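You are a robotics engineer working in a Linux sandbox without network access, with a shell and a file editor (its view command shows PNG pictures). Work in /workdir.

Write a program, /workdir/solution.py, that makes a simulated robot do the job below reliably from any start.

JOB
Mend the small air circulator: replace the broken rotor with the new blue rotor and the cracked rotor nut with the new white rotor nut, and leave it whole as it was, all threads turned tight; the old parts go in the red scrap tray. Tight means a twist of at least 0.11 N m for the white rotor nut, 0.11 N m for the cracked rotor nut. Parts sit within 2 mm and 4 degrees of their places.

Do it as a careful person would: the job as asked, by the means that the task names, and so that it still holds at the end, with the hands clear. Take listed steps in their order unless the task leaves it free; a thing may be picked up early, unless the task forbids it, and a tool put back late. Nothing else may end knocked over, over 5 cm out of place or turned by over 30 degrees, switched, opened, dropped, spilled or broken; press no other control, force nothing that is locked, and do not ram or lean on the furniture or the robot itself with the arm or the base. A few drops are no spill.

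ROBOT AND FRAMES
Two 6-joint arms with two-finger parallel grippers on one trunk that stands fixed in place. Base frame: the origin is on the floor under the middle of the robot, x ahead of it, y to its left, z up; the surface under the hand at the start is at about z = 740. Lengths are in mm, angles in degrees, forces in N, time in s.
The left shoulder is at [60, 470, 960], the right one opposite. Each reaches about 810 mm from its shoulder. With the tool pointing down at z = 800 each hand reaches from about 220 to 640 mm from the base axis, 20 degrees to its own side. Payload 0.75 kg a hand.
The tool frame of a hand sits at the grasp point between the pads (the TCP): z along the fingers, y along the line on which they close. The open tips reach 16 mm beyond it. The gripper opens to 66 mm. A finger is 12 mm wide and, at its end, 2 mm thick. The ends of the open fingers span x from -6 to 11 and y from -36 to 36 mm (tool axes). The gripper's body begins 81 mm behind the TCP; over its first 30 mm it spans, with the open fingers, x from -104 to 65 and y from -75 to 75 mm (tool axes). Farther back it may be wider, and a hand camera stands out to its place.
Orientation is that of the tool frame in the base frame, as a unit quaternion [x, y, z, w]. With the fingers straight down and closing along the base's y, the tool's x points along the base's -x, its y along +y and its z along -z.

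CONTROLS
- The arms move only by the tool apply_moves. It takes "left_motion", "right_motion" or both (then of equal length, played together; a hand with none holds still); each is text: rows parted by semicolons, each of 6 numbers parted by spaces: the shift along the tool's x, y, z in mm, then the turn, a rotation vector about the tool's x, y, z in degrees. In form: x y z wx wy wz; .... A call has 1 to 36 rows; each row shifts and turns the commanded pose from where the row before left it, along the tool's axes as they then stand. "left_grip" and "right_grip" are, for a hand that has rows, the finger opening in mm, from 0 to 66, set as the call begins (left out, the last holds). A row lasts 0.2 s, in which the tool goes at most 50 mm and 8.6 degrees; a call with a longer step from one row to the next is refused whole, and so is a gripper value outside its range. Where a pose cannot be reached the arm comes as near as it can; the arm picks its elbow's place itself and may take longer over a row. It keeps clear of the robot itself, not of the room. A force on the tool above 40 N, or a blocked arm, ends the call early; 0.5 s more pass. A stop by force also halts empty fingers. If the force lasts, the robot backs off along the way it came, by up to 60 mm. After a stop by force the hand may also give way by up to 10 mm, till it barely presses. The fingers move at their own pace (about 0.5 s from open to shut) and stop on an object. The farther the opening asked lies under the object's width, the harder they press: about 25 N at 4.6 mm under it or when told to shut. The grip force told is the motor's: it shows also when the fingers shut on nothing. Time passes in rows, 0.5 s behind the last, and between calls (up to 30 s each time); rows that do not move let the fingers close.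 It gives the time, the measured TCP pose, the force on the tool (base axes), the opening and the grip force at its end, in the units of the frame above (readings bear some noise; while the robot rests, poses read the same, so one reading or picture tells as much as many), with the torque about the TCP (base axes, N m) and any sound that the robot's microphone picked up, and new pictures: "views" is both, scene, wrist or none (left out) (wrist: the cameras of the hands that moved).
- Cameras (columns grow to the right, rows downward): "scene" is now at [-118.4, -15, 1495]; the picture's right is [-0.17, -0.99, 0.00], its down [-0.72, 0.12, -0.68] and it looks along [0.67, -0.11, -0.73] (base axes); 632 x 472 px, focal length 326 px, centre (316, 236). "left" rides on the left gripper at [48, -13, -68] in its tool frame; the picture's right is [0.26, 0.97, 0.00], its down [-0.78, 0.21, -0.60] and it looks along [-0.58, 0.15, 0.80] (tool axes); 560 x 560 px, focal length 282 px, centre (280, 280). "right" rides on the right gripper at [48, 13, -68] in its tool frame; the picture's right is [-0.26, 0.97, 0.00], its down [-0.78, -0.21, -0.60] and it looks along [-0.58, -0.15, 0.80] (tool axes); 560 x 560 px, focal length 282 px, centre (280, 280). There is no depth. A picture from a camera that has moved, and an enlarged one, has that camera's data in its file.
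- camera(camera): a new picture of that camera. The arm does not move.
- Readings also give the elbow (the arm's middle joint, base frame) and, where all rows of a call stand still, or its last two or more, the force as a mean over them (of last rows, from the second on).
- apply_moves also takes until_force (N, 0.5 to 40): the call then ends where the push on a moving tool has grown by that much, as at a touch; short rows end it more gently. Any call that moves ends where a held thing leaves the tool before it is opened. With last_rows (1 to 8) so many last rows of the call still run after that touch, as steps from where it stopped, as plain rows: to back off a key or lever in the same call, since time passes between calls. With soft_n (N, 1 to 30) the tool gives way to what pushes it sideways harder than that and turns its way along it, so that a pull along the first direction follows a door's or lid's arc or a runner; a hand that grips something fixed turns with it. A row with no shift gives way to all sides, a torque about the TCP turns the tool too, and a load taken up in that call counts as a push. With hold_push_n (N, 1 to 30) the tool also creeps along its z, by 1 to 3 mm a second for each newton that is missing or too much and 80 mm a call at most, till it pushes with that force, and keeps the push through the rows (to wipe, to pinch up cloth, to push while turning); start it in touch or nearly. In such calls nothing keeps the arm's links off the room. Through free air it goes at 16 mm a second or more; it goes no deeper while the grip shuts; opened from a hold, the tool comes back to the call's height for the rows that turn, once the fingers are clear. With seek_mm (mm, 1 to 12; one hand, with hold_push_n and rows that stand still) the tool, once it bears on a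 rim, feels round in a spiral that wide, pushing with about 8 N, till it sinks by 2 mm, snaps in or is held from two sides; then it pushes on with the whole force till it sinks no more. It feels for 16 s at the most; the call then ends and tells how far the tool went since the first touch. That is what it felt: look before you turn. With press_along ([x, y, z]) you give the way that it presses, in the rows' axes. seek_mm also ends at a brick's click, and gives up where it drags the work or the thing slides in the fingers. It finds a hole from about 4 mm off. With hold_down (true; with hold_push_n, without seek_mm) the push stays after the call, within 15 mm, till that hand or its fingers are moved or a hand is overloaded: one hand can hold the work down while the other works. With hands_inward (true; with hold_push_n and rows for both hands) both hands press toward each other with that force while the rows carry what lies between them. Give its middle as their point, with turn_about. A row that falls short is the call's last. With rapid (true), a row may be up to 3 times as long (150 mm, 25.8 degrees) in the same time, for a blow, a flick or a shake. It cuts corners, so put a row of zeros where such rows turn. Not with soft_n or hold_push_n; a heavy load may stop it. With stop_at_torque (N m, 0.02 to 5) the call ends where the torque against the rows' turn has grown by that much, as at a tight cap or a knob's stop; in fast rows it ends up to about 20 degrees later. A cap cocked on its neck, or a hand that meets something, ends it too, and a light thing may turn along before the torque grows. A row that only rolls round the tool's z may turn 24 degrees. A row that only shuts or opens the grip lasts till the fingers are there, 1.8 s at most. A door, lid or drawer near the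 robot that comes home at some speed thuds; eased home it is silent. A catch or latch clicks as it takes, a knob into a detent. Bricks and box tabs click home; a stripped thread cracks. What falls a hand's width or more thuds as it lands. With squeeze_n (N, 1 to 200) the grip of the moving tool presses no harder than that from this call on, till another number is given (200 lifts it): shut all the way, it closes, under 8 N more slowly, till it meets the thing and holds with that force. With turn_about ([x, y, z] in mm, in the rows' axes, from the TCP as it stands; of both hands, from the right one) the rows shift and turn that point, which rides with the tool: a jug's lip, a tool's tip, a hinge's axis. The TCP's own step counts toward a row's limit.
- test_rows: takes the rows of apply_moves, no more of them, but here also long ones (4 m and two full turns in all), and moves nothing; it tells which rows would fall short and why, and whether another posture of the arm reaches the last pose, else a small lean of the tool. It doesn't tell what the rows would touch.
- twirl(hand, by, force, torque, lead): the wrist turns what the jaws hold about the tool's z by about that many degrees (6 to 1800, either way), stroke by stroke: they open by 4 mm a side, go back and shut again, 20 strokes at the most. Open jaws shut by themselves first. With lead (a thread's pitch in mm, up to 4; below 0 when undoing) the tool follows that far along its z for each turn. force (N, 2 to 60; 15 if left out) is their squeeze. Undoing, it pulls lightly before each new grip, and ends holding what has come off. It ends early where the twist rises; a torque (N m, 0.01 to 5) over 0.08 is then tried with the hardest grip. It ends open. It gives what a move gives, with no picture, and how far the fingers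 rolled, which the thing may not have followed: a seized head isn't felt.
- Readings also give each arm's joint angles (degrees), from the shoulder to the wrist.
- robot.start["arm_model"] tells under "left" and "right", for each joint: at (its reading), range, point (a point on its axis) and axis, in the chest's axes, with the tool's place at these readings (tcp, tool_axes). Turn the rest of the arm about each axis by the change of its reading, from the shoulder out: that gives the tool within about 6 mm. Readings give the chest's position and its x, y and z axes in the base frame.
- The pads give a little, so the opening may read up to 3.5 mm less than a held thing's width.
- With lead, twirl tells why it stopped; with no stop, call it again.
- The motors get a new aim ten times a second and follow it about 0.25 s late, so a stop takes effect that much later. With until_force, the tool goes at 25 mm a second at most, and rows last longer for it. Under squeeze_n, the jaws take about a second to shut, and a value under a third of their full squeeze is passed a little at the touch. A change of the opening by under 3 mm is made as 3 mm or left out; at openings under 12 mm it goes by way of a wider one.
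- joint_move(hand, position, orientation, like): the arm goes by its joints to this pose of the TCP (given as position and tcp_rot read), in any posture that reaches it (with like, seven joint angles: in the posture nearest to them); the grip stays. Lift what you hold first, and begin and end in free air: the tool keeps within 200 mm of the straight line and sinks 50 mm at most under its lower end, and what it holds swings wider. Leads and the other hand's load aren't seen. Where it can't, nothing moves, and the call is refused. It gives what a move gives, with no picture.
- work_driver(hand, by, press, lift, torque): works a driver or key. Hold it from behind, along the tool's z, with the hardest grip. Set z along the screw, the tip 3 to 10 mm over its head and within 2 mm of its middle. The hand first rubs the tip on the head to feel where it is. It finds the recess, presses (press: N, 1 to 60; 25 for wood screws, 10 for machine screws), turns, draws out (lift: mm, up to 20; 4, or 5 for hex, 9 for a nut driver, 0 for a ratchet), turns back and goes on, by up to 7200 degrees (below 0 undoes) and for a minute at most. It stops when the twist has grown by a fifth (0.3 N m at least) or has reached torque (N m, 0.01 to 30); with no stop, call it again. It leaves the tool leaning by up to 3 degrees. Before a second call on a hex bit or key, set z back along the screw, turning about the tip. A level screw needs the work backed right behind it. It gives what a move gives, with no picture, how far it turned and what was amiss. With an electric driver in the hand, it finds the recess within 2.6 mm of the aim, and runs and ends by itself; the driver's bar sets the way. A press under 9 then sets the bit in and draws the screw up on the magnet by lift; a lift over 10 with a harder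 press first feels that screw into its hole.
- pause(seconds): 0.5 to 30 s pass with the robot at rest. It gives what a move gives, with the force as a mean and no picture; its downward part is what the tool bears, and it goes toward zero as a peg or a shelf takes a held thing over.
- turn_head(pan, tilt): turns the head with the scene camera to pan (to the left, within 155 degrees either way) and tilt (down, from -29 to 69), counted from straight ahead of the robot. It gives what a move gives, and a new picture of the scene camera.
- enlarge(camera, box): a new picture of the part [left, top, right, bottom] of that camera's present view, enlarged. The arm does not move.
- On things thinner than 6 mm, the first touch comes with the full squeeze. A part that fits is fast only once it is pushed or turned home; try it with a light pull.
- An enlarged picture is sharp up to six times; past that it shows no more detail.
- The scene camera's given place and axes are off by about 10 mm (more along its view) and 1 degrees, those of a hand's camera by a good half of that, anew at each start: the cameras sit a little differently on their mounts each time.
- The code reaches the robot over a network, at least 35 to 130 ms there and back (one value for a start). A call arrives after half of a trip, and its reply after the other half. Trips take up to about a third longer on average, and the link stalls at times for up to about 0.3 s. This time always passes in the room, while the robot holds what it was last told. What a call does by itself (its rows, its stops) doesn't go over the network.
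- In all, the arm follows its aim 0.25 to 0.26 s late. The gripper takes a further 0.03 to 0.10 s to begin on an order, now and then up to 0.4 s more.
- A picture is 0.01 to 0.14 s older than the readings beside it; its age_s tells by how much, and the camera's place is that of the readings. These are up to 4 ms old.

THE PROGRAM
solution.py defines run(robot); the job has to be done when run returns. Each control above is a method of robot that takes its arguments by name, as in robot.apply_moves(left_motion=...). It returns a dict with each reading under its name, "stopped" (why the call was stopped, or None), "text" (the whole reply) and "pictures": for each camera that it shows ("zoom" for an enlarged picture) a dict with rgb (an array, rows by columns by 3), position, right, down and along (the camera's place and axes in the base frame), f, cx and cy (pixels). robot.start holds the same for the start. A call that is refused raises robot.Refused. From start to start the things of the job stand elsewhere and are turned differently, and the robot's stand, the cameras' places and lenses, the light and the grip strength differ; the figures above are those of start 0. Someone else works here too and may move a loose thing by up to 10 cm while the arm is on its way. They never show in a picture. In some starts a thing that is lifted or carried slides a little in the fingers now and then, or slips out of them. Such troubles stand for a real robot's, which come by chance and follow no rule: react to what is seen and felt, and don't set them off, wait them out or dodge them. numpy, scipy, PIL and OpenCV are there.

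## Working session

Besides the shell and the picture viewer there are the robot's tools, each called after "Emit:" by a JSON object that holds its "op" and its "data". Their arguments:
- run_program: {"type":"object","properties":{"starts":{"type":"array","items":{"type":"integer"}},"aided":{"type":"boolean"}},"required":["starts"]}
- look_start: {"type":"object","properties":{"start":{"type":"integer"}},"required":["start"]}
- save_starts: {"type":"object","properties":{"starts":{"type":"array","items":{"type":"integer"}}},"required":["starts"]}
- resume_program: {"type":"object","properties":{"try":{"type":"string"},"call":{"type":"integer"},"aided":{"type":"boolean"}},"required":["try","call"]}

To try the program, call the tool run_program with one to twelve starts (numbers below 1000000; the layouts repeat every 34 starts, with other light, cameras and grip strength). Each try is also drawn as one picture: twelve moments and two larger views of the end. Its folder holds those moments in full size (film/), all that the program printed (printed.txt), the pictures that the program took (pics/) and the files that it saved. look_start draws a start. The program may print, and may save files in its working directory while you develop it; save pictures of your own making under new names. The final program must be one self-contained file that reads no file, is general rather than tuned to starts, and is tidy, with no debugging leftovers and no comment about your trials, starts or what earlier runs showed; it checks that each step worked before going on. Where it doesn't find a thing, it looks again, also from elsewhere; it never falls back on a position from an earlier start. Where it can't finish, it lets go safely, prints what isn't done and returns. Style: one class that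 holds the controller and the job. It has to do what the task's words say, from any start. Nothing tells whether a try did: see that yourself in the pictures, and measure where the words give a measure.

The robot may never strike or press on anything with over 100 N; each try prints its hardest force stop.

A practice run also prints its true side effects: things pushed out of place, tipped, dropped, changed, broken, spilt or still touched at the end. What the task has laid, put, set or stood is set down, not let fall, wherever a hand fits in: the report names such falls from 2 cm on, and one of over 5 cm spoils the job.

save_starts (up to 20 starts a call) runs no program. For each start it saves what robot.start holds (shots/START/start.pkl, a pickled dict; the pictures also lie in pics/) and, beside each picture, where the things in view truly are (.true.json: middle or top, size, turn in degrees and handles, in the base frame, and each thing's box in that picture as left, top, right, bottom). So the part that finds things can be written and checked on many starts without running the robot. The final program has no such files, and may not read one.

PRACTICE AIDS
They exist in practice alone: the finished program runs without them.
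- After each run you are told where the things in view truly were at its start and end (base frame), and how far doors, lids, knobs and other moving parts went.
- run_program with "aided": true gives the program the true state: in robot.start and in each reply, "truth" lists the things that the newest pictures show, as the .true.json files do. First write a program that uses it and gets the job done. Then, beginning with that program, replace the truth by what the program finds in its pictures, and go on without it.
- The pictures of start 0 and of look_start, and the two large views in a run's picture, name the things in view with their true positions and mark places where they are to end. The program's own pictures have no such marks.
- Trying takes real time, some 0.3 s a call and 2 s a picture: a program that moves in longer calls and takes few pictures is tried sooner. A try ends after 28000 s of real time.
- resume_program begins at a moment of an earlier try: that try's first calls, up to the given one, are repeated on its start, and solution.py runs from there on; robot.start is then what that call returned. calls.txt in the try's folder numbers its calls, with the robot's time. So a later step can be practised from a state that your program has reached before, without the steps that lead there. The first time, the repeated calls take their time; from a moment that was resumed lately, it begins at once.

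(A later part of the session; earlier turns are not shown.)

```bash
cd /workdir && ls && wc -l src/* && cat src/head.py src/motion.py
```

```text
__pycache__
dev
f.sh
mk.sh
mont.py
old
pics
runs
shots
show.sh
solution.py
src
src_v1
start0
  232 src/head.py
  465 src/job.py
  280 src/motion.py
  237 src/parts.py
  304 src/vision.py
 1518 total
"""Mend the small air circulator: exchange its rotor and rotor nut, and close it again.

Places are given in the work frame: its origin is on the parts board under the fan's
shaft, its axes run along the board's edges. Each arm is calibrated against the fan
with its own camera, and every part is measured in the hand before it is fitted.
"""
from functools import partial
from types import SimpleNamespace

import cv2
import numpy as np
from numpy.linalg import inv, norm
from scipy.spatial.transform import Rotation

# The arms: the six joints in use, their friction and sag (degrees) and stiffness (N mm / degree).
JOINTS = [0, 1, 3, 4, 5, 6]
FRICTION = np.array([0.25, 0.55, 0.55, 0.1, 0.15, 0.25])
SAG = np.array([0, -0.92, -0.6, 0, 0, 0])
SAG_PER_REACH = np.array([0, -0.0027, -0.0005, 0, 0, 0])
STIFFNESS = np.array([750, 4600, 3950, 180, 650, 180])
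# Calibration: the camera on the hand (6), the joint offsets (6) and the arm's mount (6).
FIT_SPREAD = np.array([6, 6, 6, 0.7, 0.7, 0.7, 1, 1, 1, 3, 3, 3, 18, 18, 8, 1, 1, 1])
VIEW_NOISE = np.array([0.2, 0.2, 0.2, 0.06, 0.06, 0.06])
BOARD_HEIGHT = 749
HOVER = 35
UP = np.array([0.0, 0.0, 1.0])

# Colours, as weights on the white-balanced red, green and blue, and on the redness regardless of shade.
WHITE = np.array([1, 1, 1, 0]) / 3
DARK = -WHITE
ORANGE = np.array([1.0, 0, -1, 0])
BLUE = -ORANGE
TEAL = np.array([-1.0, 1, 0, 0])
YELLOW = np.array([0, 1.0, -1, 0])
RED = np.array([0, 0, 0, 1.0])
ANY = np.zeros(4)

# The hand, in the tool's frame: one finger's edges and hull (from its pad), and corners of the body.
FINGER_EDGES = np.array([[[8.35, 1.18, 15.88], [13.77, 11.19, -9.43]],
                         [[5.95, 0.35, 16.42], [-1.98, 0.12, 15.69]],
                         [[-1.5, 0.16, 15.85], [-15.85, 3.72, -27.81]]])
FINGER_HULL = np.array([[-3, -0.3, 17.5], [9.5, -0.3, 17.5], [10, 4, 17.5], [-24, 4, -50], [27, 6, -50],
                        [27, 55, -45], [-24, 55, -45]])
FINGER_CORNERS = np.array([[11, 3, 16], [-6, 3, 16], [14, 12, -10], [20, 25, -35], [-18, 25, -35]])
BODY_CORNERS = np.array([[x, y, -81] for x in (-30, -10, 10, 30) for y in (35, 55, 75)]
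                        + [[x, y, -81] for x in (-65, -85, -106) for y in (8, 25)])
CAMERA_CORNERS = np.array([[x, y, z] for x in (-11, 11) for y in (-11, 11) for z in (0, -18)])

# The work place. Bulk is given as upright cylinders: x, y, radius, top.
BOARD = np.array([[-183.8, -308.8], [143.8, 438.8]])
HOLDERS = np.array([[-130.0, -185, 0], [-130, -245, 0]])
TRAY = (129, 80)
GUARD_REST = np.array([-20.0, -420, -9])
LUGS = np.array([[0.0, -92, 0], [0, 92, 0]])
FAN_BULK = np.array([[0, 0, 83, 101], [0, -92, 12, 108], [0, 92, 12, 108], [-90, 0, 12, 85], [90, 0, 12, 85]])

THREAD_PITCH, THREAD_LENGTH, TIGHT = 1.0, 6.1, 0.11

# Outlooks for calibrating: the place looked at, heading from the arm's bearing, lean, distance.
RIGHT_OUTLOOKS = [(60 * UP, 0, 20, 200), (60 * UP, 70, 20, 150), (60 * UP, -70, 20, 150),
                  (136 * UP, -70, 5, 55), (136 * UP, 70, 5, 55), (136 * UP, 0, 30, 55),
                  (HOLDERS[1], 0, 5, 55), (HOLDERS[1], 70, 0, 55), (HOLDERS[1], -70, 0, 55)]
LEFT_OUTLOOKS = [(np.array([-60, 100, 60.0]), 0, 20, 200), (60 * UP, 0, 35, 200), (np.array([-60, 100, 60.0]), 40, 15, 150),
                 (136 * UP, 0, 45, 60)]

# Turned parts, as (radius, height) over their foot, and the corners of one rotor blade.
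PIN = [(1.56, 0), (2.82, 2.1), (2.82, 11), (7, 11), (7, 21.3), (8.5, 21.3), (8.5, 23), (5, 24.5)]
NUT = [(12.6, 0), (12.6, 12.9), (10, 16.3), (4, 17.8)]
BLADE = np.array([[u, v, 9.1 + 0.33 * v] for u, v in
                  [(24, -10.1), (46.3, -18.6), (60, -10.75), (62.5, 7.7), (51, 22.3), (24, 12.2)]])


def frame(position=(0, 0, 0), rotation=np.eye(3)):
    pose = np.eye(4)
    pose[:3, :3] = rotation
    pose[:3, 3] = position
    return pose


def spin(degrees):
    return cv2.Rodrigues(np.radians(np.asarray(degrees, float)))[0]


def nudge(step):
    """The pose for a shift in mm and a rotation vector in degrees."""
    return frame(step[:3], spin(step[3:6]))


def step_of(pose):
    return np.r_[pose[:3, 3], Rotation.from_matrix(pose[:3, :3]).as_rotvec(degrees=True)]


def carry(pose, points):
    return np.asarray(points, float) @ pose[:3, :3].T + pose[:3, 3]


def bearing(vector):
    return np.degrees(np.arctan2(vector[1], vector[0]))


def along(heading):
    return np.array([np.cos(np.radians(heading)), np.sin(np.radians(heading)), 0])


def aim(position, heading, lean=0):
    """A tool pose with the fingers down, leaning and looking toward the heading."""
    return frame(position, spin([0, 0, heading]) @ spin([0, -lean, 0]) @ np.diag([-1.0, 1, -1]))


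def shifted(pose, shift):
    return frame(shift) @ pose


def upright(place, turn=0):
    return frame(place, spin(turn * UP))


def turn_of(pose):
    return bearing(pose[:3, 0])


def wrapped(angle):
    return (angle + 180) % 360 - 180


def mirrored(points):
    return np.vstack([points, points * [1, -1, 1]])


def slopes(function, x):
    """The value of a function and its numerical Jacobian."""
    value = function(x)
    return value, np.array([(function(x + 1e-3 * unit) - value) / 1e-3 for unit in np.eye(len(x))]).T


def contrast(inner, outer, colours):
    """By how much the inner samples have more of these colours; for ANY, by how much they differ at all."""
    change = inner - outer
    return np.where(colours.any(-1), (change * colours).sum(-1), norm(change * (1.7 * WHITE + 1.5 * RED), axis=-1))


# An outline has one row for each edge point: place, tangent, outward direction, colour inside.
def ring(centre, radius, colour, count=32):
    angles = np.arange(count) * 2 * np.pi / count
    out = np.c_[np.cos(angles), np.sin(angles), np.zeros(count)]
    return np.c_[centre + radius * out, np.cross(UP, out), out, np.tile(colour, (count, 1))]


def edge(start, end, out, colour, count):
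    start, end = np.asarray(start, float), np.asarray(end, float)
    places = start + np.outer((np.arange(count) + 0.5) / count, end - start)
    return np.c_[places, np.tile(np.r_[(end - start) / norm(end - start), out, colour], (count, 1))]


def rectangle(centre, halves, colour, count):
    rows = []
    for k in range(4):
        out = along(90 * k)
        middle, side = centre + out * halves[k % 2], np.cross(UP, out) * halves[1 - k % 2] * 0.82
        rows.append(edge(middle - side, middle + side, out, colour, count))
    return np.vstack(rows)


def placed(pose, outline):
    rotation = pose[:3, :3].T
    return np.c_[carry(pose, outline[:, :3]), outline[:, 3:6] @ rotation, outline[:, 6:9] @ rotation, outline[:, 9:]]


def far_side(outline, eye):
    return outline[((outline[:, :3] - eye) * outline[:, 6:9]).sum(1) > 0]


def silhouette(profile, colour, eye):
    """The outline of an upright turned part as seen from the eye."""
    profile = np.array(profile, float)
    rows = [ring(UP * height, radius, colour, int(16 + 2 * radius)) for radius, height in profile]
    for (r0, z0), (r1, z1) in zip(profile, profile[1:]):
        cosine = (r0 + (r1 - r0) * (eye[2] - z0) / max(z1 - z0, 1e-3)) / max(norm(eye[:2]), 1e-3)
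        for side in (1, -1) if z1 - z0 > 2 and abs(cosine) < 0.98 else ():
            out = along(bearing(eye) + side * np.degrees(np.arccos(cosine)))
            rows.append(edge(out * r0 + UP * z0, out * r1 + UP * z1, out, colour, int(z1 - z0)))
    rows = np.vstack(rows)
    heights = np.union1d(profile[:, 1], np.arange(profile[0, 1], profile[-1, 1], 0.5))
    rays = rows[:, :3] - eye
    crossings = eye[:2] + rays[:, None, :2] * ((heights - eye[2]) / rays[:, 2:])[..., None]
    return rows[(norm(crossings, axis=2) > np.interp(heights, profile[:, 1], profile[:, 0]) - 0.03).all(1)]


def rotor_outline(colour, eye):
    """Five blades, less what the hub hides of them, and the bore."""
    blade = np.vstack([edge(a, b, np.cross(b - a, UP) / norm(b - a), colour, int(norm(b - a) / 3.5))
                       for a, b in zip(BLADE, BLADE[1:])])
    rows = np.vstack([placed(upright(0, 72 * k), blade) for k in range(5)])
    rays = rows[:, :3] - eye
    rows = rows[norm(eye[:2] + rays[:, :2] * (28 - eye[2]) / rays[:, 2:], axis=1) > 19]
    return np.vstack([rows, ring(28 * UP, 3.05, DARK - 0.5 * colour, 24)])


def rim_outline(height, bore):
    """The outer edge of the fan's or the guard's rim, with the ends and holes of both lugs."""
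    rim = ring(height * UP, 82, WHITE, 120)
    rows = [rim[np.abs(rim[:, 0]) > 14]]
    for lug in LUGS:
        end = lug * 101 / 92 + height * UP
        rows += [ring(lug + height * UP, bore, DARK, 20), edge(end - [7, 0, 0], end + [7, 0, 0], lug / 92, WHITE, 5)]
    return np.vstack(rows)


def holder_outline(eye):
    return np.vstack([ring(12 * UP, 3.3, DARK, 24), rectangle(12 * UP, (11.06, 11.06), ORANGE + WHITE, 10)])


def tray_outline(eye):
    return rectangle(14 * UP, TRAY, RED, 20)


class Setback(Exception):
    """A step of the job did not work."""


class Mender:
    """The controller of both arms, and the job."""

    def __init__(self, robot):
        self.robot = robot
        self.now = robot.start
        self.origin = np.array([0.0, 0.0, BOARD_HEIGHT])
        self.arms = [self.make_arm("left", 1), self.make_arm("right", -1)]
        self.left, self.right = self.arms
        self.greys, self.sound, self.head_error, self.twists = {}, "", np.eye(4), []
        self.make_parts()

    # ------------------------------------------------------------------ kinematics

    def make_arm(self, name, side):
        model = self.now["arm_model"][name]
        axes, points = np.array(model["axis"])[JOINTS], np.array(model["point"])[JOINTS]
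        shoulder = np.r_[points[0, :2], points[1, 2]]
        tool_axes = Rotation.from_matrix(np.transpose(model["tool_axes"])).as_matrix()
        lens = Rotation.from_euler("ZYX", [90 - side * 14.87, 0, -36.62], degrees=True).as_matrix()
        arm = SimpleNamespace(
            name=name, side=side, at=np.array(model["at"])[JOINTS], limits=np.array(model["range"])[JOINTS],
            axes=axes / norm(axes, axis=1)[:, None], points=points - shoulder,
            shoulder=shoulder + np.round(self.now["chest position"]),
            tool=frame(model["tcp"] - shoulder, tool_axes), lens=frame([47.7, -side * 13.5, -68.4], lens),
            fit=np.zeros(18), doubt=np.diag(FIT_SPREAD ** 2), views=[], sag=SAG.copy(), friction=FRICTION.copy(),
            wound=0, held=None, in_step=False)
        self.read_arm(arm)
        arm.command = self.aim_for(arm, arm.q)
        return arm

    @staticmethod
    def forward(arm, q, jacobian=False):
        """The tool's pose from the shoulder; on request also its change for each degree of a joint."""
        pose, axes, points = np.eye(4), [], []
        for axis, point, turn in zip(arm.axes, arm.points, q - arm.at):
            axes.append(pose[:3, :3] @ axis)
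            points.append(carry(pose, point))
            rotation = spin(axis * turn)
            pose = pose @ frame(point - rotation @ point, rotation)
        pose = pose @ arm.tool
        if jacobian:
            return pose, np.vstack([np.radians(np.cross(axes, pose[:3, 3] - points)).T, np.transpose(axes)])
        return pose

    def inverse(self, arm, goal, q):
        for _ in range(40):
            pose, jacobian = self.forward(arm, q, True)
            error = np.r_[goal[:3, 3] - pose[:3, 3], step_of(goal @ inv(pose))[3:]]
            change = np.linalg.solve(jacobian, error)
            largest = np.abs(change).max()
            q = q + change * min(1, 15 / (largest + 1e-9))
            q[2] = max(q[2], 12)
            if largest < 0.01:
                return q
        return None

    def read_arm(self, arm):
        """Take the joints from the last reply; the tool's position refines their rounded readings."""
        angles = np.array(self.now[arm.name + "_joint angles"])[JOINTS]
        pose, jacobian = self.forward(arm, angles, True)
        miss = self.now[arm.name + "_position"] - arm.shoulder - pose[:3, 3]
        arm.q = angles + jacobian[:3].T @ np.linalg.solve(jacobian[:3] @ jacobian[:3].T + 3 * np.eye(3), miss)
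        arm.gap = self.now[arm.name + "_finger_gap"]

    def mount(self, arm, fit=None):
        return frame(arm.shoulder - self.origin) @ nudge((arm.fit if fit is None else fit)[12:])

    def tool(self, arm, q=None, fit=None):
        """Where the tool truly is, in the work frame."""
        q, fit = arm.q if q is None else q, arm.fit if fit is None else fit
        return self.mount(arm, fit) @ self.forward(arm, q + fit[6:12])

    @staticmethod
    def lens(arm, fit):
        return shifted(arm.lens, fit[:3]) @ frame(rotation=spin(fit[3:6]))

    def azimuth(self, arm, place):
        return bearing(place - self.mount(arm)[:3, 3])

    def joints_for(self, arm, pose, spare=0):
        """The joint angles that put the tool at this pose, or None where the arm can't reach so far beyond it."""
        goal = inv(self.mount(arm)) @ pose
        wrist = carry(goal, [0, 0, -200])
        if not 190 + spare < norm(wrist) < 596 - spare:
            return None
        q = np.array([bearing(wrist), 15, 80, 0, 70, 0])
        q[5] = bearing(self.forward(arm, q)[:3, :3].T @ goal[:3, 0]) * np.sign(arm.axes[5] @ arm.tool[:3, 2])
        q = self.inverse(arm, goal, q)
        if q is None:
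            return None
        q = q - arm.fit[6:12]
        return q if (q > arm.limits[:, 0] + 4).all() and (q < arm.limits[:, 1] - 4).all() else None

    # ------------------------------------------------------------------ moving

    def call(self, control, **arguments):
        reply = getattr(self.robot, control)(**arguments)
        self.sound = reply.get("heard") or self.sound
        if "left_position" in reply:
            self.now = reply
            for arm in self.arms:
                self.read_arm(arm)
        return reply

    def aim_for(self, arm, q):
        """The command under which the soft joints would rest at these angles, friction aside."""
        return q + arm.sag + SAG_PER_REACH * (norm(self.forward(arm, q)[:2, 3]) - 450)

    def at_ease(self, arm):
        """The command that neither presses nor moves a joint; the present one where that is near enough."""
        present, neutral = arm.command - arm.wound, self.aim_for(arm, arm.q)
        return np.where(np.abs(present - neutral) < [0.08, 0.15, 0.25, 0.4, 0.15, 0.4], present, neutral)

    def play(self, arm, commands, grip=None, **options):
        """Command these joint angles, one a row. Tells whether all rows ran."""
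        if grip is not None:
            options[arm.name + "_grip"] = float(grip)
        for first in range(0, len(commands), 36):
            batch = commands[first:first + 36]
            poses = [self.forward(arm, q) for q in [arm.command, *batch]]
            rows = [" ".join("%.3f" % v for v in step_of(inv(a) @ b)) for a, b in zip(poses, poses[1:])]
            arm.command = batch[-1]
            stopped = self.call("apply_moves", **{arm.name + "_motion": ";".join(rows)}, **options)["stopped"]
            if stopped:
                arm.command, arm.wound, arm.in_step = arm.q, 0, False
            if arm.held and (arm.gap < arm.held.width - 4 or "left the tool" in (stopped or "")):
                self.lose(arm)
            if stopped:
                return False
        return True

    def regain_command(self, arm):
        """Rows only add up, and a stop loses their count; in free air, command an absolute pose again."""
        if not arm.in_step or not arm.held:
            pose = shifted(self.forward(arm, arm.command), arm.shoulder)
            self.call("joint_move", hand=arm.name, position=pose[:3, 3].tolist(),
                      orientation=Rotation.from_matrix(pose[:3, :3]).as_quat().tolist(),
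                      like=list(self.now[arm.name + "_joint angles"]))
            arm.in_step = True

    def move(self, arm, pose, pace=22, free=True, **options):
        """Go straight to the pose, leading each joint by its sag and friction. Pace is in mm a row."""
        goal = self.joints_for(arm, pose)
        if goal is None:
            raise Setback("the %s arm can't reach a place it needs" % arm.name)
        start, end = self.forward(arm, arm.q)[:3, 3], self.forward(arm, goal)[:3, 3]
        length, turn = norm(end - start), np.abs(goal - arm.q).max()
        count = int(max(2, np.sqrt(length * 12 / pace), length / pace, turn / 4) + 0.99)
        path = [arm.q]
        for share in (1 - np.cos(np.pi * np.arange(1, count + 1) / count)) / 2:
            blend = arm.q + share * (goal - arm.q)
            q = self.inverse(arm, frame(start + share * (end - start), self.forward(arm, blend)[:3, :3]), blend)
            path.append(blend if q is None else q)
        return self.follow(arm, path, free, **options)

    def follow(self, arm, path, free=False, wound=0, **options):
        """Run through these joint angles. In free air, learn the arm's sag from where it ends."""
        lead = np.clip(arm.command - arm.wound - self.aim_for(arm, arm.q), -arm.friction, arm.friction)
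        commands, arm.wound = [], wound
        for before, q in zip(path, path[1:]):
            lead = np.clip(lead + 8 * (q - before), -arm.friction, arm.friction)
            commands.append(self.aim_for(arm, q) + lead + wound)
        if not self.play(arm, self.spaced(arm, commands, 3 if options.get("rapid") else 1), **options):
            return False
        if free and arm.in_step:
            sure = np.abs(lead) >= arm.friction
            arm.sag = arm.sag + 0.6 * sure * np.clip(path[-1] - arm.q, -0.8, 0.8) * [0, 1, 1, 0, 0, 0]
        return True

    def spaced(self, arm, commands, haste=1):
        """Put in further rows wherever a step would be too long for one."""
        rows, last = [], arm.command
        for q in commands:
            step = step_of(inv(self.forward(arm, last)) @ self.forward(arm, q))
            rows.extend(np.linspace(last, q, int(max(norm(step[:3]) / 42, norm(step[3:]) / 7.5) / haste) + 2)[1:])
            last = q
        return rows

    def travel(self, arm, pose, **options):
        """Rise to a safe height, cross over, and come down to the pose."""
        here = self.tool(arm)
        height = (140 if self.guard.state == "fitted" else 118) + 22 + (arm.held.grip + 16 if arm.held else 16)
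        if norm((pose - here)[:2, 3]) < 25 and abs(wrapped(turn_of(pose) - turn_of(here))) < 20:
            height = min(height, max(here[2, 3], pose[2, 3]))
        if here[2, 3] < height - 8:
            self.move(arm, self.raised(arm, here, height), free=False)
        self.regain_command(arm)
        stops = [self.raised(arm, pose, height), pose] if pose[2, 3] < height - 8 else [pose]
        if not all(self.move(arm, stop, **options) for stop in stops):
            raise Setback("the %s arm was stopped on its way" % arm.name)

    def rise(self, arm, distance, **options):
        here = self.tool(arm)
        self.move(arm, self.raised(arm, here, here[2, 3] + distance), free=False, **options)

    def raised(self, arm, pose, height):
        """The pose brought to this height, leaning outward as far as the reach needs."""
        place = np.r_[pose[:2, 3], height]
        hinge = along(self.azimuth(arm, place) - 90)
        for lean in range(0, 41, 2):
            high = frame(place, spin(hinge * lean) @ pose[:3, :3])
            if self.joints_for(arm, high, 4) is not None:
                break
        return high

    def levers(self, arm, point):
        """How far a point on the tool goes for a degree of each joint."""
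        pose, jacobian = self.forward(arm, arm.q + arm.fit[6:12], True)
        swing = np.radians(np.cross(jacobian[3:].T, pose[:3, :3] @ point)).T
        return self.mount(arm)[:3, :3] @ (jacobian[:3] + swing)

    def winding(self, arm, point, push):
        """How far each joint's command must lead for the point to push down with this force."""
        return -push * np.degrees(self.levers(arm, point)[2]) / STIFFNESS

    def creep(self, arm, point, goal, push=0):
        """One fine step of a point on the tool, by waist, shoulder and wrist alone.

        The other joints stay stuck in their friction, so they add no error. Gives the change asked of each joint.
        """
        change = np.zeros(6)
        used = [0, 1, 4]
        change[used] = np.linalg.solve(self.levers(arm, point)[:, used], goal - carry(self.tool(arm), point))
        change *= np.abs(change) > [0.025, 0.06, 1, 1, 0.08, 1]
        command = np.where(change, self.aim_for(arm, arm.q + change) + np.sign(change) * arm.friction, self.at_ease(arm))
        arm.wound = self.winding(arm, point, push)
        self.play(arm, self.spaced(arm, [command + arm.wound]))
        return change

    def slant(self, arm, point):
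        """The way that a point on the tool goes as the shoulder alone lifts it by a millimetre."""
        lever = self.levers(arm, point)[:, 1]
        return lever / lever[2]

    def settle(self, arm, point, goal, slack=0.6, tries=10):
        """Bring a point on the tool to the goal in free air, learning what it takes to move each joint either way.

        A small miss in height is left, if the shoulder alone would lead from there to the goal. Gives the miss.
        """
        for attempt in range(tries + 1):
            miss = carry(self.tool(arm), point) - goal
            left = self.slant(arm, point) * miss[2] * (abs(miss[2]) < 1.4)
            if norm(miss - left) < slack or attempt == tries:
                return miss
            before = arm.q
            asked = self.creep(arm, point, goal + left)
            way, drift = np.sign(asked), (arm.q - before)[2]
            short = way * (before + asked - arm.q)
            short = np.clip(np.where(short > 0.8 * np.abs(asked), np.maximum(short, 0.1), short), -0.5, 0.5)
            arm.sag = arm.sag + 0.35 * short * way
            arm.sag[2] -= (drift + 0.6 * FRICTION[2] * np.sign(drift)) * (abs(drift) > 0.08)
            arm.friction = np.clip(arm.friction + 0.35 * short * [1, 0, 0, 0, 1, 0], FRICTION / 2, FRICTION + 0.3)

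    def lower(self, arm, point, level, force, way=UP):
        """Lower a point on the tool to this level in short steps, unless it bears with this force first.

        Gives the height that it has then.
        """
        push, idle, place = 0, 1.5, carry(self.tool(arm), point)
        for _ in range(24):
            step = min(place[2] - level, 2)
            if step < 0.6 or push > force + 4:
                break
            self.creep(arm, point, place - step * way, push)
            before, place = place, carry(self.tool(arm), point)
            short, borne = step - (before - place)[2], self.now[arm.name + "_wrist_force"][2]
            if short < 0.3 * step:
                idle = min(idle, borne)
            elif short > 0.6 * step and borne > idle + force:
                break
            push += 0.7 * short * max(1, force / 6 * (short > 0))
        return place[2]

    def rock(self, arm, angle):
        """Roll the hand to and fro while it bears on."""
        shares = np.sin(np.linspace(0, 2 * np.pi, 13))
        self.play(arm, [arm.command + np.eye(6)[5] * angle * share for share in shares[1:]])

    def set_grip(self, arm, opening, **options):
        self.play(arm, [arm.command], grip=opening, **options)

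    def relax(self, arm):
        """Stop pressing: command the pose that the arm has."""
        command, arm.wound = self.at_ease(arm), 0
        self.play(arm, self.spaced(arm, [command]))

    def park(self, arm):
        pose = aim(arm.shoulder - self.origin + [260, 0, 30], 0)
        if norm((self.tool(arm) - pose)[:3, 3]) > 40:
            self.travel(arm, pose)
```

```bash
cd /workdir && cat src/vision.py
```

```text
    # ------------------------------------------------------------------ seeing

    def picture(self, camera, box=None):
        """A new white-balanced picture, in which the board's grey is about one."""
        if box is None:
            shot = self.call("camera", camera=camera)["pictures"][camera]
        else:
            shot = self.call("enlarge", camera=camera, box=[int(v) for v in box])["pictures"]["zoom"]
        return self.develop(camera, shot)

    def develop(self, camera, shot):
        image = cv2.GaussianBlur(shot["rgb"].astype(np.float32), (0, 0), 0.7)
        if camera not in self.greys:
            pixels = image[::4, ::4].reshape(-1, 3)
            level = pixels.mean(1)
            pixels = pixels[(level > 60) & (level < 215)]
            tint = np.ptp(pixels, axis=1) / pixels.mean(1)
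            self.greys[camera] = np.median(pixels[tint <= np.percentile(tint, 30)], axis=0)
        axes = Rotation.from_matrix(np.transpose([shot["right"], shot["down"], shot["along"]])).as_matrix()
        return SimpleNamespace(image=image / self.greys[camera], focal=shot["f"], camera=camera,
                               centre=np.array([shot["cx"], shot["cy"]]), size=np.array(image.shape[1::-1]),
                               pose=frame(shot["position"] - self.origin, axes),
                               hidden=np.zeros(image.shape[:2], np.uint8))

    def hide(self, view, points):
        """Leave out of the view all that lies behind the hull of these points, given in the camera's frame."""
        points = np.c_[points[:, :2], np.maximum(points[:, 2], 5)]
        cv2.fillConvexPoly(view.hidden, cv2.convexHull(self.project(view, points).astype(np.int32)), 1)

    def look(self, arm, place=None):
        """A picture from the hand's camera, with its calibrated pose; round a given place, enlarged twice."""
        box = None
        if place is not None:
            ray = carry(inv(self.tool(arm) @ self.lens(arm, arm.fit)), place)
            middle = np.clip(ray[:2] / max(ray[2], 1) * 282 + 280, 140, 420).round()
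            box = np.r_[middle - 140, middle + 140]
        return self.place_view(arm, self.picture(arm.name, box))

    def overview(self):
        """A picture of the whole work place from the head's camera, with its calibrated pose."""
        view = self.picture("scene", [96, 71, 536, 401])
        view.pose = view.pose @ self.head_error
        self.take_grey(view)
        return view

    def place_view(self, arm, view):
        lens = self.lens(arm, arm.fit)
        view.pose, view.q, view.hidden = self.tool(arm) @ lens, arm.q, 0 * view.hidden
        for side in (1, -1):
            self.hide(view, carry(inv(lens), (FINGER_HULL + [0, arm.gap / 2, 0]) * [1, side, 1]))
        return view

    @staticmethod
    def project(view, points):
        """Pixels for points given in the camera's frame."""
        return points[..., :2] / np.maximum(points[..., 2:], 1) * view.focal + view.centre

    @staticmethod
    def sample(image, pixels):
        pixels = np.clip(pixels - 0.5, -9, 9999).astype(np.float32)
        colours = cv2.remap(image, pixels, None, cv2.INTER_LINEAR, borderMode=cv2.BORDER_REPLICATE)
        return np.dstack([colours, np.log((colours[..., 0] + 0.08) / (colours[..., 1] + 0.08))])

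    def shown(self, view, pixels):
        """Which pixels lie in the picture and clear of the fingers."""
        inside = ((pixels > 3) & (pixels < view.size - 3)).all(-1)
        index = np.clip(pixels, 0, view.size - 1).astype(int)
        return inside & (view.hidden[index[..., 1], index[..., 0]] == 0)

    def take_grey(self, view):
        """Renew the white balance from the bare board, wherever the view shows enough of it."""
        x, y = np.meshgrid(np.arange(-165, 130, 8.0), np.arange(-290, 260, 8.0))
        pixels = self.project(view, carry(inv(view.pose), np.dstack([x, y, 0 * x])))
        colours = self.sample(view.image, pixels)[self.shown(view, pixels) & (np.hypot(x, y) > 130), :3]
        tints = np.log(colours + 0.02) - np.log(colours + 0.02).mean(1, keepdims=True)
        colours = colours[(np.abs(tints).max(1) < 0.2) & (colours.mean(1) > 0.5) & (colours.mean(1) < 1.5)]
        if len(colours) > 150:
            grey = np.median(colours, axis=0)
            self.greys[view.camera] = self.greys[view.camera] * grey
            view.image = view.image / grey

    def blob_map(self, view, colour, centre, radius, span, cell=2.0):
        """How well a level disc of this colour and size stands out, on a grid around the centre."""
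        margin = int(3 * radius / cell)
        steps = np.arange(-int(span / cell) - margin, int(span / cell) + margin + 1) * cell
        x, y = np.meshgrid(steps, steps)
        places = np.dstack([x, y, 0 * x]) + centre
        pixels = self.project(view, carry(inv(view.pose), places))
        layer = self.sample(view.image, pixels) @ colour
        score = (cv2.GaussianBlur(layer, (0, 0), 0.55 * radius / cell)
                 - cv2.GaussianBlur(layer, (0, 0), 1.4 * radius / cell)) * self.shown(view, pixels)
        return score[margin:-margin, margin:-margin], places[margin:-margin, margin:-margin]

    def scan(self, view, thing, pose, span, turns):
        """Try a thing's outline at shifts and turns round a pose. Gives the best score and its pose."""
        steps = np.arange(-(span // thing.pitch), span // thing.pitch + 1) * thing.pitch
        shifts = np.array([[x, y, 0] for x in steps for y in steps])
        best = (-1, pose)
        for turn in turns:
            turned = pose @ upright(0, turn)
            outline = placed(turned, thing.outline(carry(inv(turned), view.pose[:3, 3])))
            outline = outline[::len(outline) // 100 + 1]
            inner, outer = (self.project(view, carry(inv(view.pose), shifts[:, None] + outline[:, :3] + side))
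                            for side in (-thing.pitch * outline[:, 6:9], thing.pitch * outline[:, 6:9]))
            drops = contrast(self.sample(view.image, inner), self.sample(view.image, outer), outline[:, 9:])
            scores = (np.clip(drops / 0.25, -0.3, 1) * self.shown(view, inner) * self.shown(view, outer)).mean(1)
            scores -= abs(turn) * 2e-4
            if scores.max() > best[0]:
                best = (scores.max(), shifted(turned, shifts[scores.argmax()]))
        return best

    def find_edges(self, view, relative, outline, reach):
        """Search across each point of the outline for the place where its colour ends."""
        points = carry(relative, outline[:, :3])
        pixels = self.project(view, points)
        tangents, outs = (self.project(view, points + 0.01 * outline[:, k:k + 3] @ relative[:3, :3].T) - pixels
                          for k in (3, 6))
        normals = np.c_[-tangents[:, 1], tangents[:, 0]] / (norm(tangents, axis=1)[:, None] + 1e-12)
        normals *= np.sign((outs * normals).sum(1))[:, None]
        offsets = np.arange(-reach - 3, reach + 3.01, 0.5)
        colours = self.sample(view.image, pixels[:, None] + normals[:, None] * offsets[:, None])
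        drops = contrast(colours[:, 3:-9], colours[:, 9:-3], outline[:, None, 9:])
        falls = contrast(colours[:, :-2], colours[:, 2:], outline[:, None, 9:])
        best = (drops * (1 - 0.3 * (offsets[6:-6] / reach) ** 2)).argmax(1)
        window = best[:, None] + np.arange(2, 11)
        weights = np.maximum(np.take_along_axis(falls, window - 1, 1), 0) ** 2 + 1e-12
        found = pixels + normals * ((weights * offsets[window]).sum(1) / weights.sum(1))[:, None]
        visible = self.shown(view, pixels) & (points[:, 2] > 15)
        return found, normals, visible, visible & (drops.max(1) > 0.07) & self.shown(view, found)

    def match(self, view, relative, shape, spread, reach, start=None, grain=1):
        """Fit a shape's pose in the camera's frame to the edges in the view.

        The spread (deviations or a covariance, in the shape's frame) tells how sure the given pose is;
        reach and grain, in pixels, how far off its edges may lie at first and in the end.
        """
        prior = inv(spread if np.ndim(spread) == 2 else np.diag(np.square(spread)))
        step = np.zeros(6) if start is None else start
        reaches = [max(grain + 1, reach * 0.65 ** k) for k in range(int(np.log(max(reach / 2, 1)) / 0.43) + 3)]
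        for reach in reaches:
            outline = shape(inv(relative @ nudge(step))[:3, 3])
            found, normals, visible, good = self.find_edges(view, relative @ nudge(step), outline, reach)

            def misses(x):
                pixels = self.project(view, carry(relative @ nudge(x), outline[good, :3]))
                return ((pixels - found[good]) * normals[good]).sum(1)

            scale = max(grain / 2, reach / 5)
            for _ in range(4):
                miss, jacobian = slopes(misses, step)
                weights = 1 / (scale ** 2 + miss ** 2) / 3
                information = jacobian.T @ (jacobian * weights[:, None])
                step = step - np.linalg.solve(information + prior, jacobian.T @ (weights * miss) + prior @ step)
        pose = relative @ nudge(step)
        miss, jacobian = slopes(lambda x: misses(step_of(nudge(step) @ nudge(x))), np.zeros(6))
        weights = 1 / (scale ** 2 + miss ** 2) / 3
        hits = int((np.abs(miss) < grain).sum())
        return SimpleNamespace(pose=pose, hits=hits, share=hits / max(visible.sum(), 1), odds=step @ prior @ step,
                               information=jacobian.T @ (jacobian * weights[:, None]),
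                               gradient=jacobian.T @ (weights * miss))

    # ------------------------------------------------------------------ calibrating

    def seen_from(self, arm, q, fit):
        """The work frame in the camera's frame; without joint angles, the tool's frame in it."""
        lens = self.lens(arm, fit)
        return inv(lens if q is None else self.tool(arm, q, fit) @ lens)

    def expected(self, arm, q):
        """What seen_from gives with the present calibration, and the covariance of that."""
        relative = self.seen_from(arm, q, arm.fit)
        jacobian = slopes(lambda fit: step_of(inv(relative) @ self.seen_from(arm, q, fit)), arm.fit)[1]
        return relative, jacobian @ arm.doubt @ jacobian.T + self.view_noise(relative, q)

    @staticmethod
    def view_noise(relative, q):
        """The scatter that no calibration explains, as a covariance in the seen frame."""
        if q is None:
            return np.diag(np.square([0.4, 0.4, 0.4, 0.4, 0.4, 0.4]))
        ahead = relative.copy()
        ahead[2, 3] -= 80
        jacobian = slopes(lambda x: step_of(inv(ahead) @ nudge(x) @ ahead), np.zeros(6))[1]
        return jacobian @ np.diag(VIEW_NOISE ** 2) @ jacobian.T

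    def learn(self, arm, q, result):
        """Add a matched view to the arm's calibration, and fit the calibration to all views."""
        damping = inv(np.eye(6) + result.information @ self.view_noise(result.pose, q))
        arm.views.append((q, inv(result.pose), damping @ result.information, damping @ result.gradient))
        for _ in range(2):
            information, gradient = np.diag(FIT_SPREAD ** -2), arm.fit / FIT_SPREAD ** 2
            for q, back, weight, pull in arm.views:
                miss, jacobian = slopes(lambda fit: step_of(back @ self.seen_from(arm, q, fit)), arm.fit)
                information = information + jacobian.T @ weight @ jacobian
                gradient = gradient + jacobian.T @ (weight @ miss + pull)
            arm.doubt = inv(information)
            arm.fit = arm.fit - arm.doubt @ gradient

    def sight_fingers(self, arm, view):
        """Find the camera's place on the hand from the outline of the open fingers."""
        outline = np.vstack([
            edge(*(ends + [0, arm.gap / 2, 0]) * [1, side, 1], np.multiply(out, [1, side, 1]), DARK, count)
            for ends, out, count in zip(FINGER_EDGES, ([1, 1, 0], [0, -1, 1], [-1, -1, 0]), (20, 6, 30))
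            for side in (1, -1)])
        shade = SimpleNamespace(**vars(view))
        shade.image, shade.hidden = np.minimum(view.image, 0.75), 0 * view.hidden
        relative, spread = self.expected(arm, None)
        result = max((self.match(shade, relative, lambda eye: outline, spread, reach) for reach in (60, 35, 15)),
                     key=lambda result: result.hits)
        if result.share > 0.75:
            self.learn(arm, None, result)
        self.place_view(arm, view)

    def sight_scene(self, arm, view):
        """Match the closed fan and the board in a view from the hand, and learn from it. Tells whether it fitted."""
        relative, spread = self.expected(arm, view.q)
        marks = self.scene_outline(view.pose[:3, 3])[::5, :3]
        marks = marks[self.shown(view, self.project(view, carry(relative, marks)))]
        if len(marks) < 6:
            return False
        jacobian = slopes(lambda x: self.project(view, carry(relative @ nudge(x), marks)).ravel(), np.zeros(6))[1]
        blur = np.sqrt(np.percentile(((jacobian @ spread) * jacobian).sum(1), 80))
        start = self.first_guess(view, relative, spread) if blur > 3 and len(arm.views) < 3 else None
        result = self.match(view, relative, self.scene_outline, 2 * spread, np.clip(3 * blur, 5, 12), start)
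        if result.hits < 40 or result.share < 0.5 or result.odds > 25:
            return False
        self.learn(arm, view.q, result)
        return True

    @staticmethod
    def scene_outline(eye):
        """The edges of the board, the empty pin holders and the closed fan."""
        (x0, y0), (x1, y1) = BOARD
        rim = ring(104.2 * UP, 82, WHITE, 120)
        return np.vstack([
            edge([x1, y0, 0], [x1, y1, 0], [1, 0, 0], DARK, 75), edge([x0, y0, 0], [x1, y0, 0], [0, -1, 0], DARK, 33),
            edge([x0, y1, 0], [x1, y1, 0], [0, 1, 0], DARK, 33), rim[np.abs(rim[:, 0]) > 14],
            far_side(ring(134.2 * UP, 20.9, TEAL, 48), eye),
            *[placed(frame(holder), holder_outline(eye)) for holder in HOLDERS],
            *[far_side(ring(lug + 115.9 * UP, 8.5, ORANGE, 32), eye) for lug in LUGS]])

    def first_guess(self, view, relative, spread):
        """A first step toward the fan's pose in the view, from the coloured hub and pins."""
        marks, pixels = [], []
        for colour, centre, radius in self.coloured_marks():
            score, places = self.blob_map(view, colour, centre, radius, 55, 1.5)
            best = np.unravel_index(score.argmax(), score.shape)
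            if score[best] > 0.12:
                marks.append(centre)
                pixels.append(self.project(view, carry(relative, places[best])))
        step = np.zeros(6)
        for scale in (40, 20, 10, 5, 3, 3) if marks else ():
            miss, jacobian = slopes(
                lambda x: (self.project(view, carry(relative @ nudge(x), marks)) - pixels).ravel(), step)
            weights = np.repeat(1 / (1 + (norm(miss.reshape(-1, 2), axis=1) / scale) ** 2), 2) / 9
            step = step - np.linalg.solve(jacobian.T @ (jacobian * weights[:, None]) + inv(spread),
                                          jacobian.T @ (weights * miss) + inv(spread) @ step)
        return step

    @staticmethod
    def coloured_marks():
        return [(TEAL, 133 * UP, 21)] + [(ORANGE, lug + 114 * UP, 9) for lug in LUGS]

    def find_fan(self):
        """Find the fan with the head's camera and put the work frame there."""
        self.call("turn_head", pan=-8, tilt=50)
        view = self.picture("scene", [96, 71, 536, 401])
        middle = np.array([480.0, -130, 0])
        maps = [self.blob_map(view, colour, centre + middle, radius, 280, 3)
                for colour, centre, radius in self.coloured_marks()]
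        score = np.prod([np.clip(score, 0, 0.4) for score, _ in maps], axis=0)
        best = np.unravel_index(score.argmax(), score.shape)
        if score[best] < 0.08 ** 3:
            raise Setback("the fan isn't seen")
        shift = maps[0][1][best] * [1, 1, 0]
        self.origin, view.pose = self.origin + shift, shifted(view.pose, -shift)
        result = self.match(view, inv(view.pose), self.scene_outline, [6, 6, 12, 1.2, 1.2, 1.2], 10)
        if result.share < 0.4:
            raise Setback("the fan's board isn't seen")
        self.head_error = inv(result.pose @ view.pose)

    def calibrate(self, arm, outlooks):
        """Look at the scene from these outlooks: place, heading from the arm's bearing, lean, distance."""
        fitted = 0
        for place, turn, lean, distance in outlooks:
            self.travel(arm, self.outlook(arm, place, turn, lean, distance), grip=66)
            view = self.look(arm, place if distance < 80 else None)
            if distance >= 80:
                self.take_grey(view)
            if not arm.views:
                self.sight_fingers(arm, view)
            fitted += self.sight_scene(arm, view)
        if fitted < 0.6 * len(outlooks):
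            arm.fit, arm.doubt, arm.views = np.zeros(18), np.diag(FIT_SPREAD ** 2), []
            raise Setback("the %s hand's camera doesn't see the fan as expected" % arm.name)

    def outlook(self, arm, place, turn, lean, distance):
        """A pose that points at the place from a distance, drawn back and leaning as far as the reach needs."""
        azimuth = self.azimuth(arm, place)
        for extra in range(60):
            pose = aim(place - 3 * extra * along(azimuth), azimuth + turn, lean + extra / 2) @ frame(-distance * UP)
            if self.joints_for(arm, pose) is not None:
                break
        return pose
```

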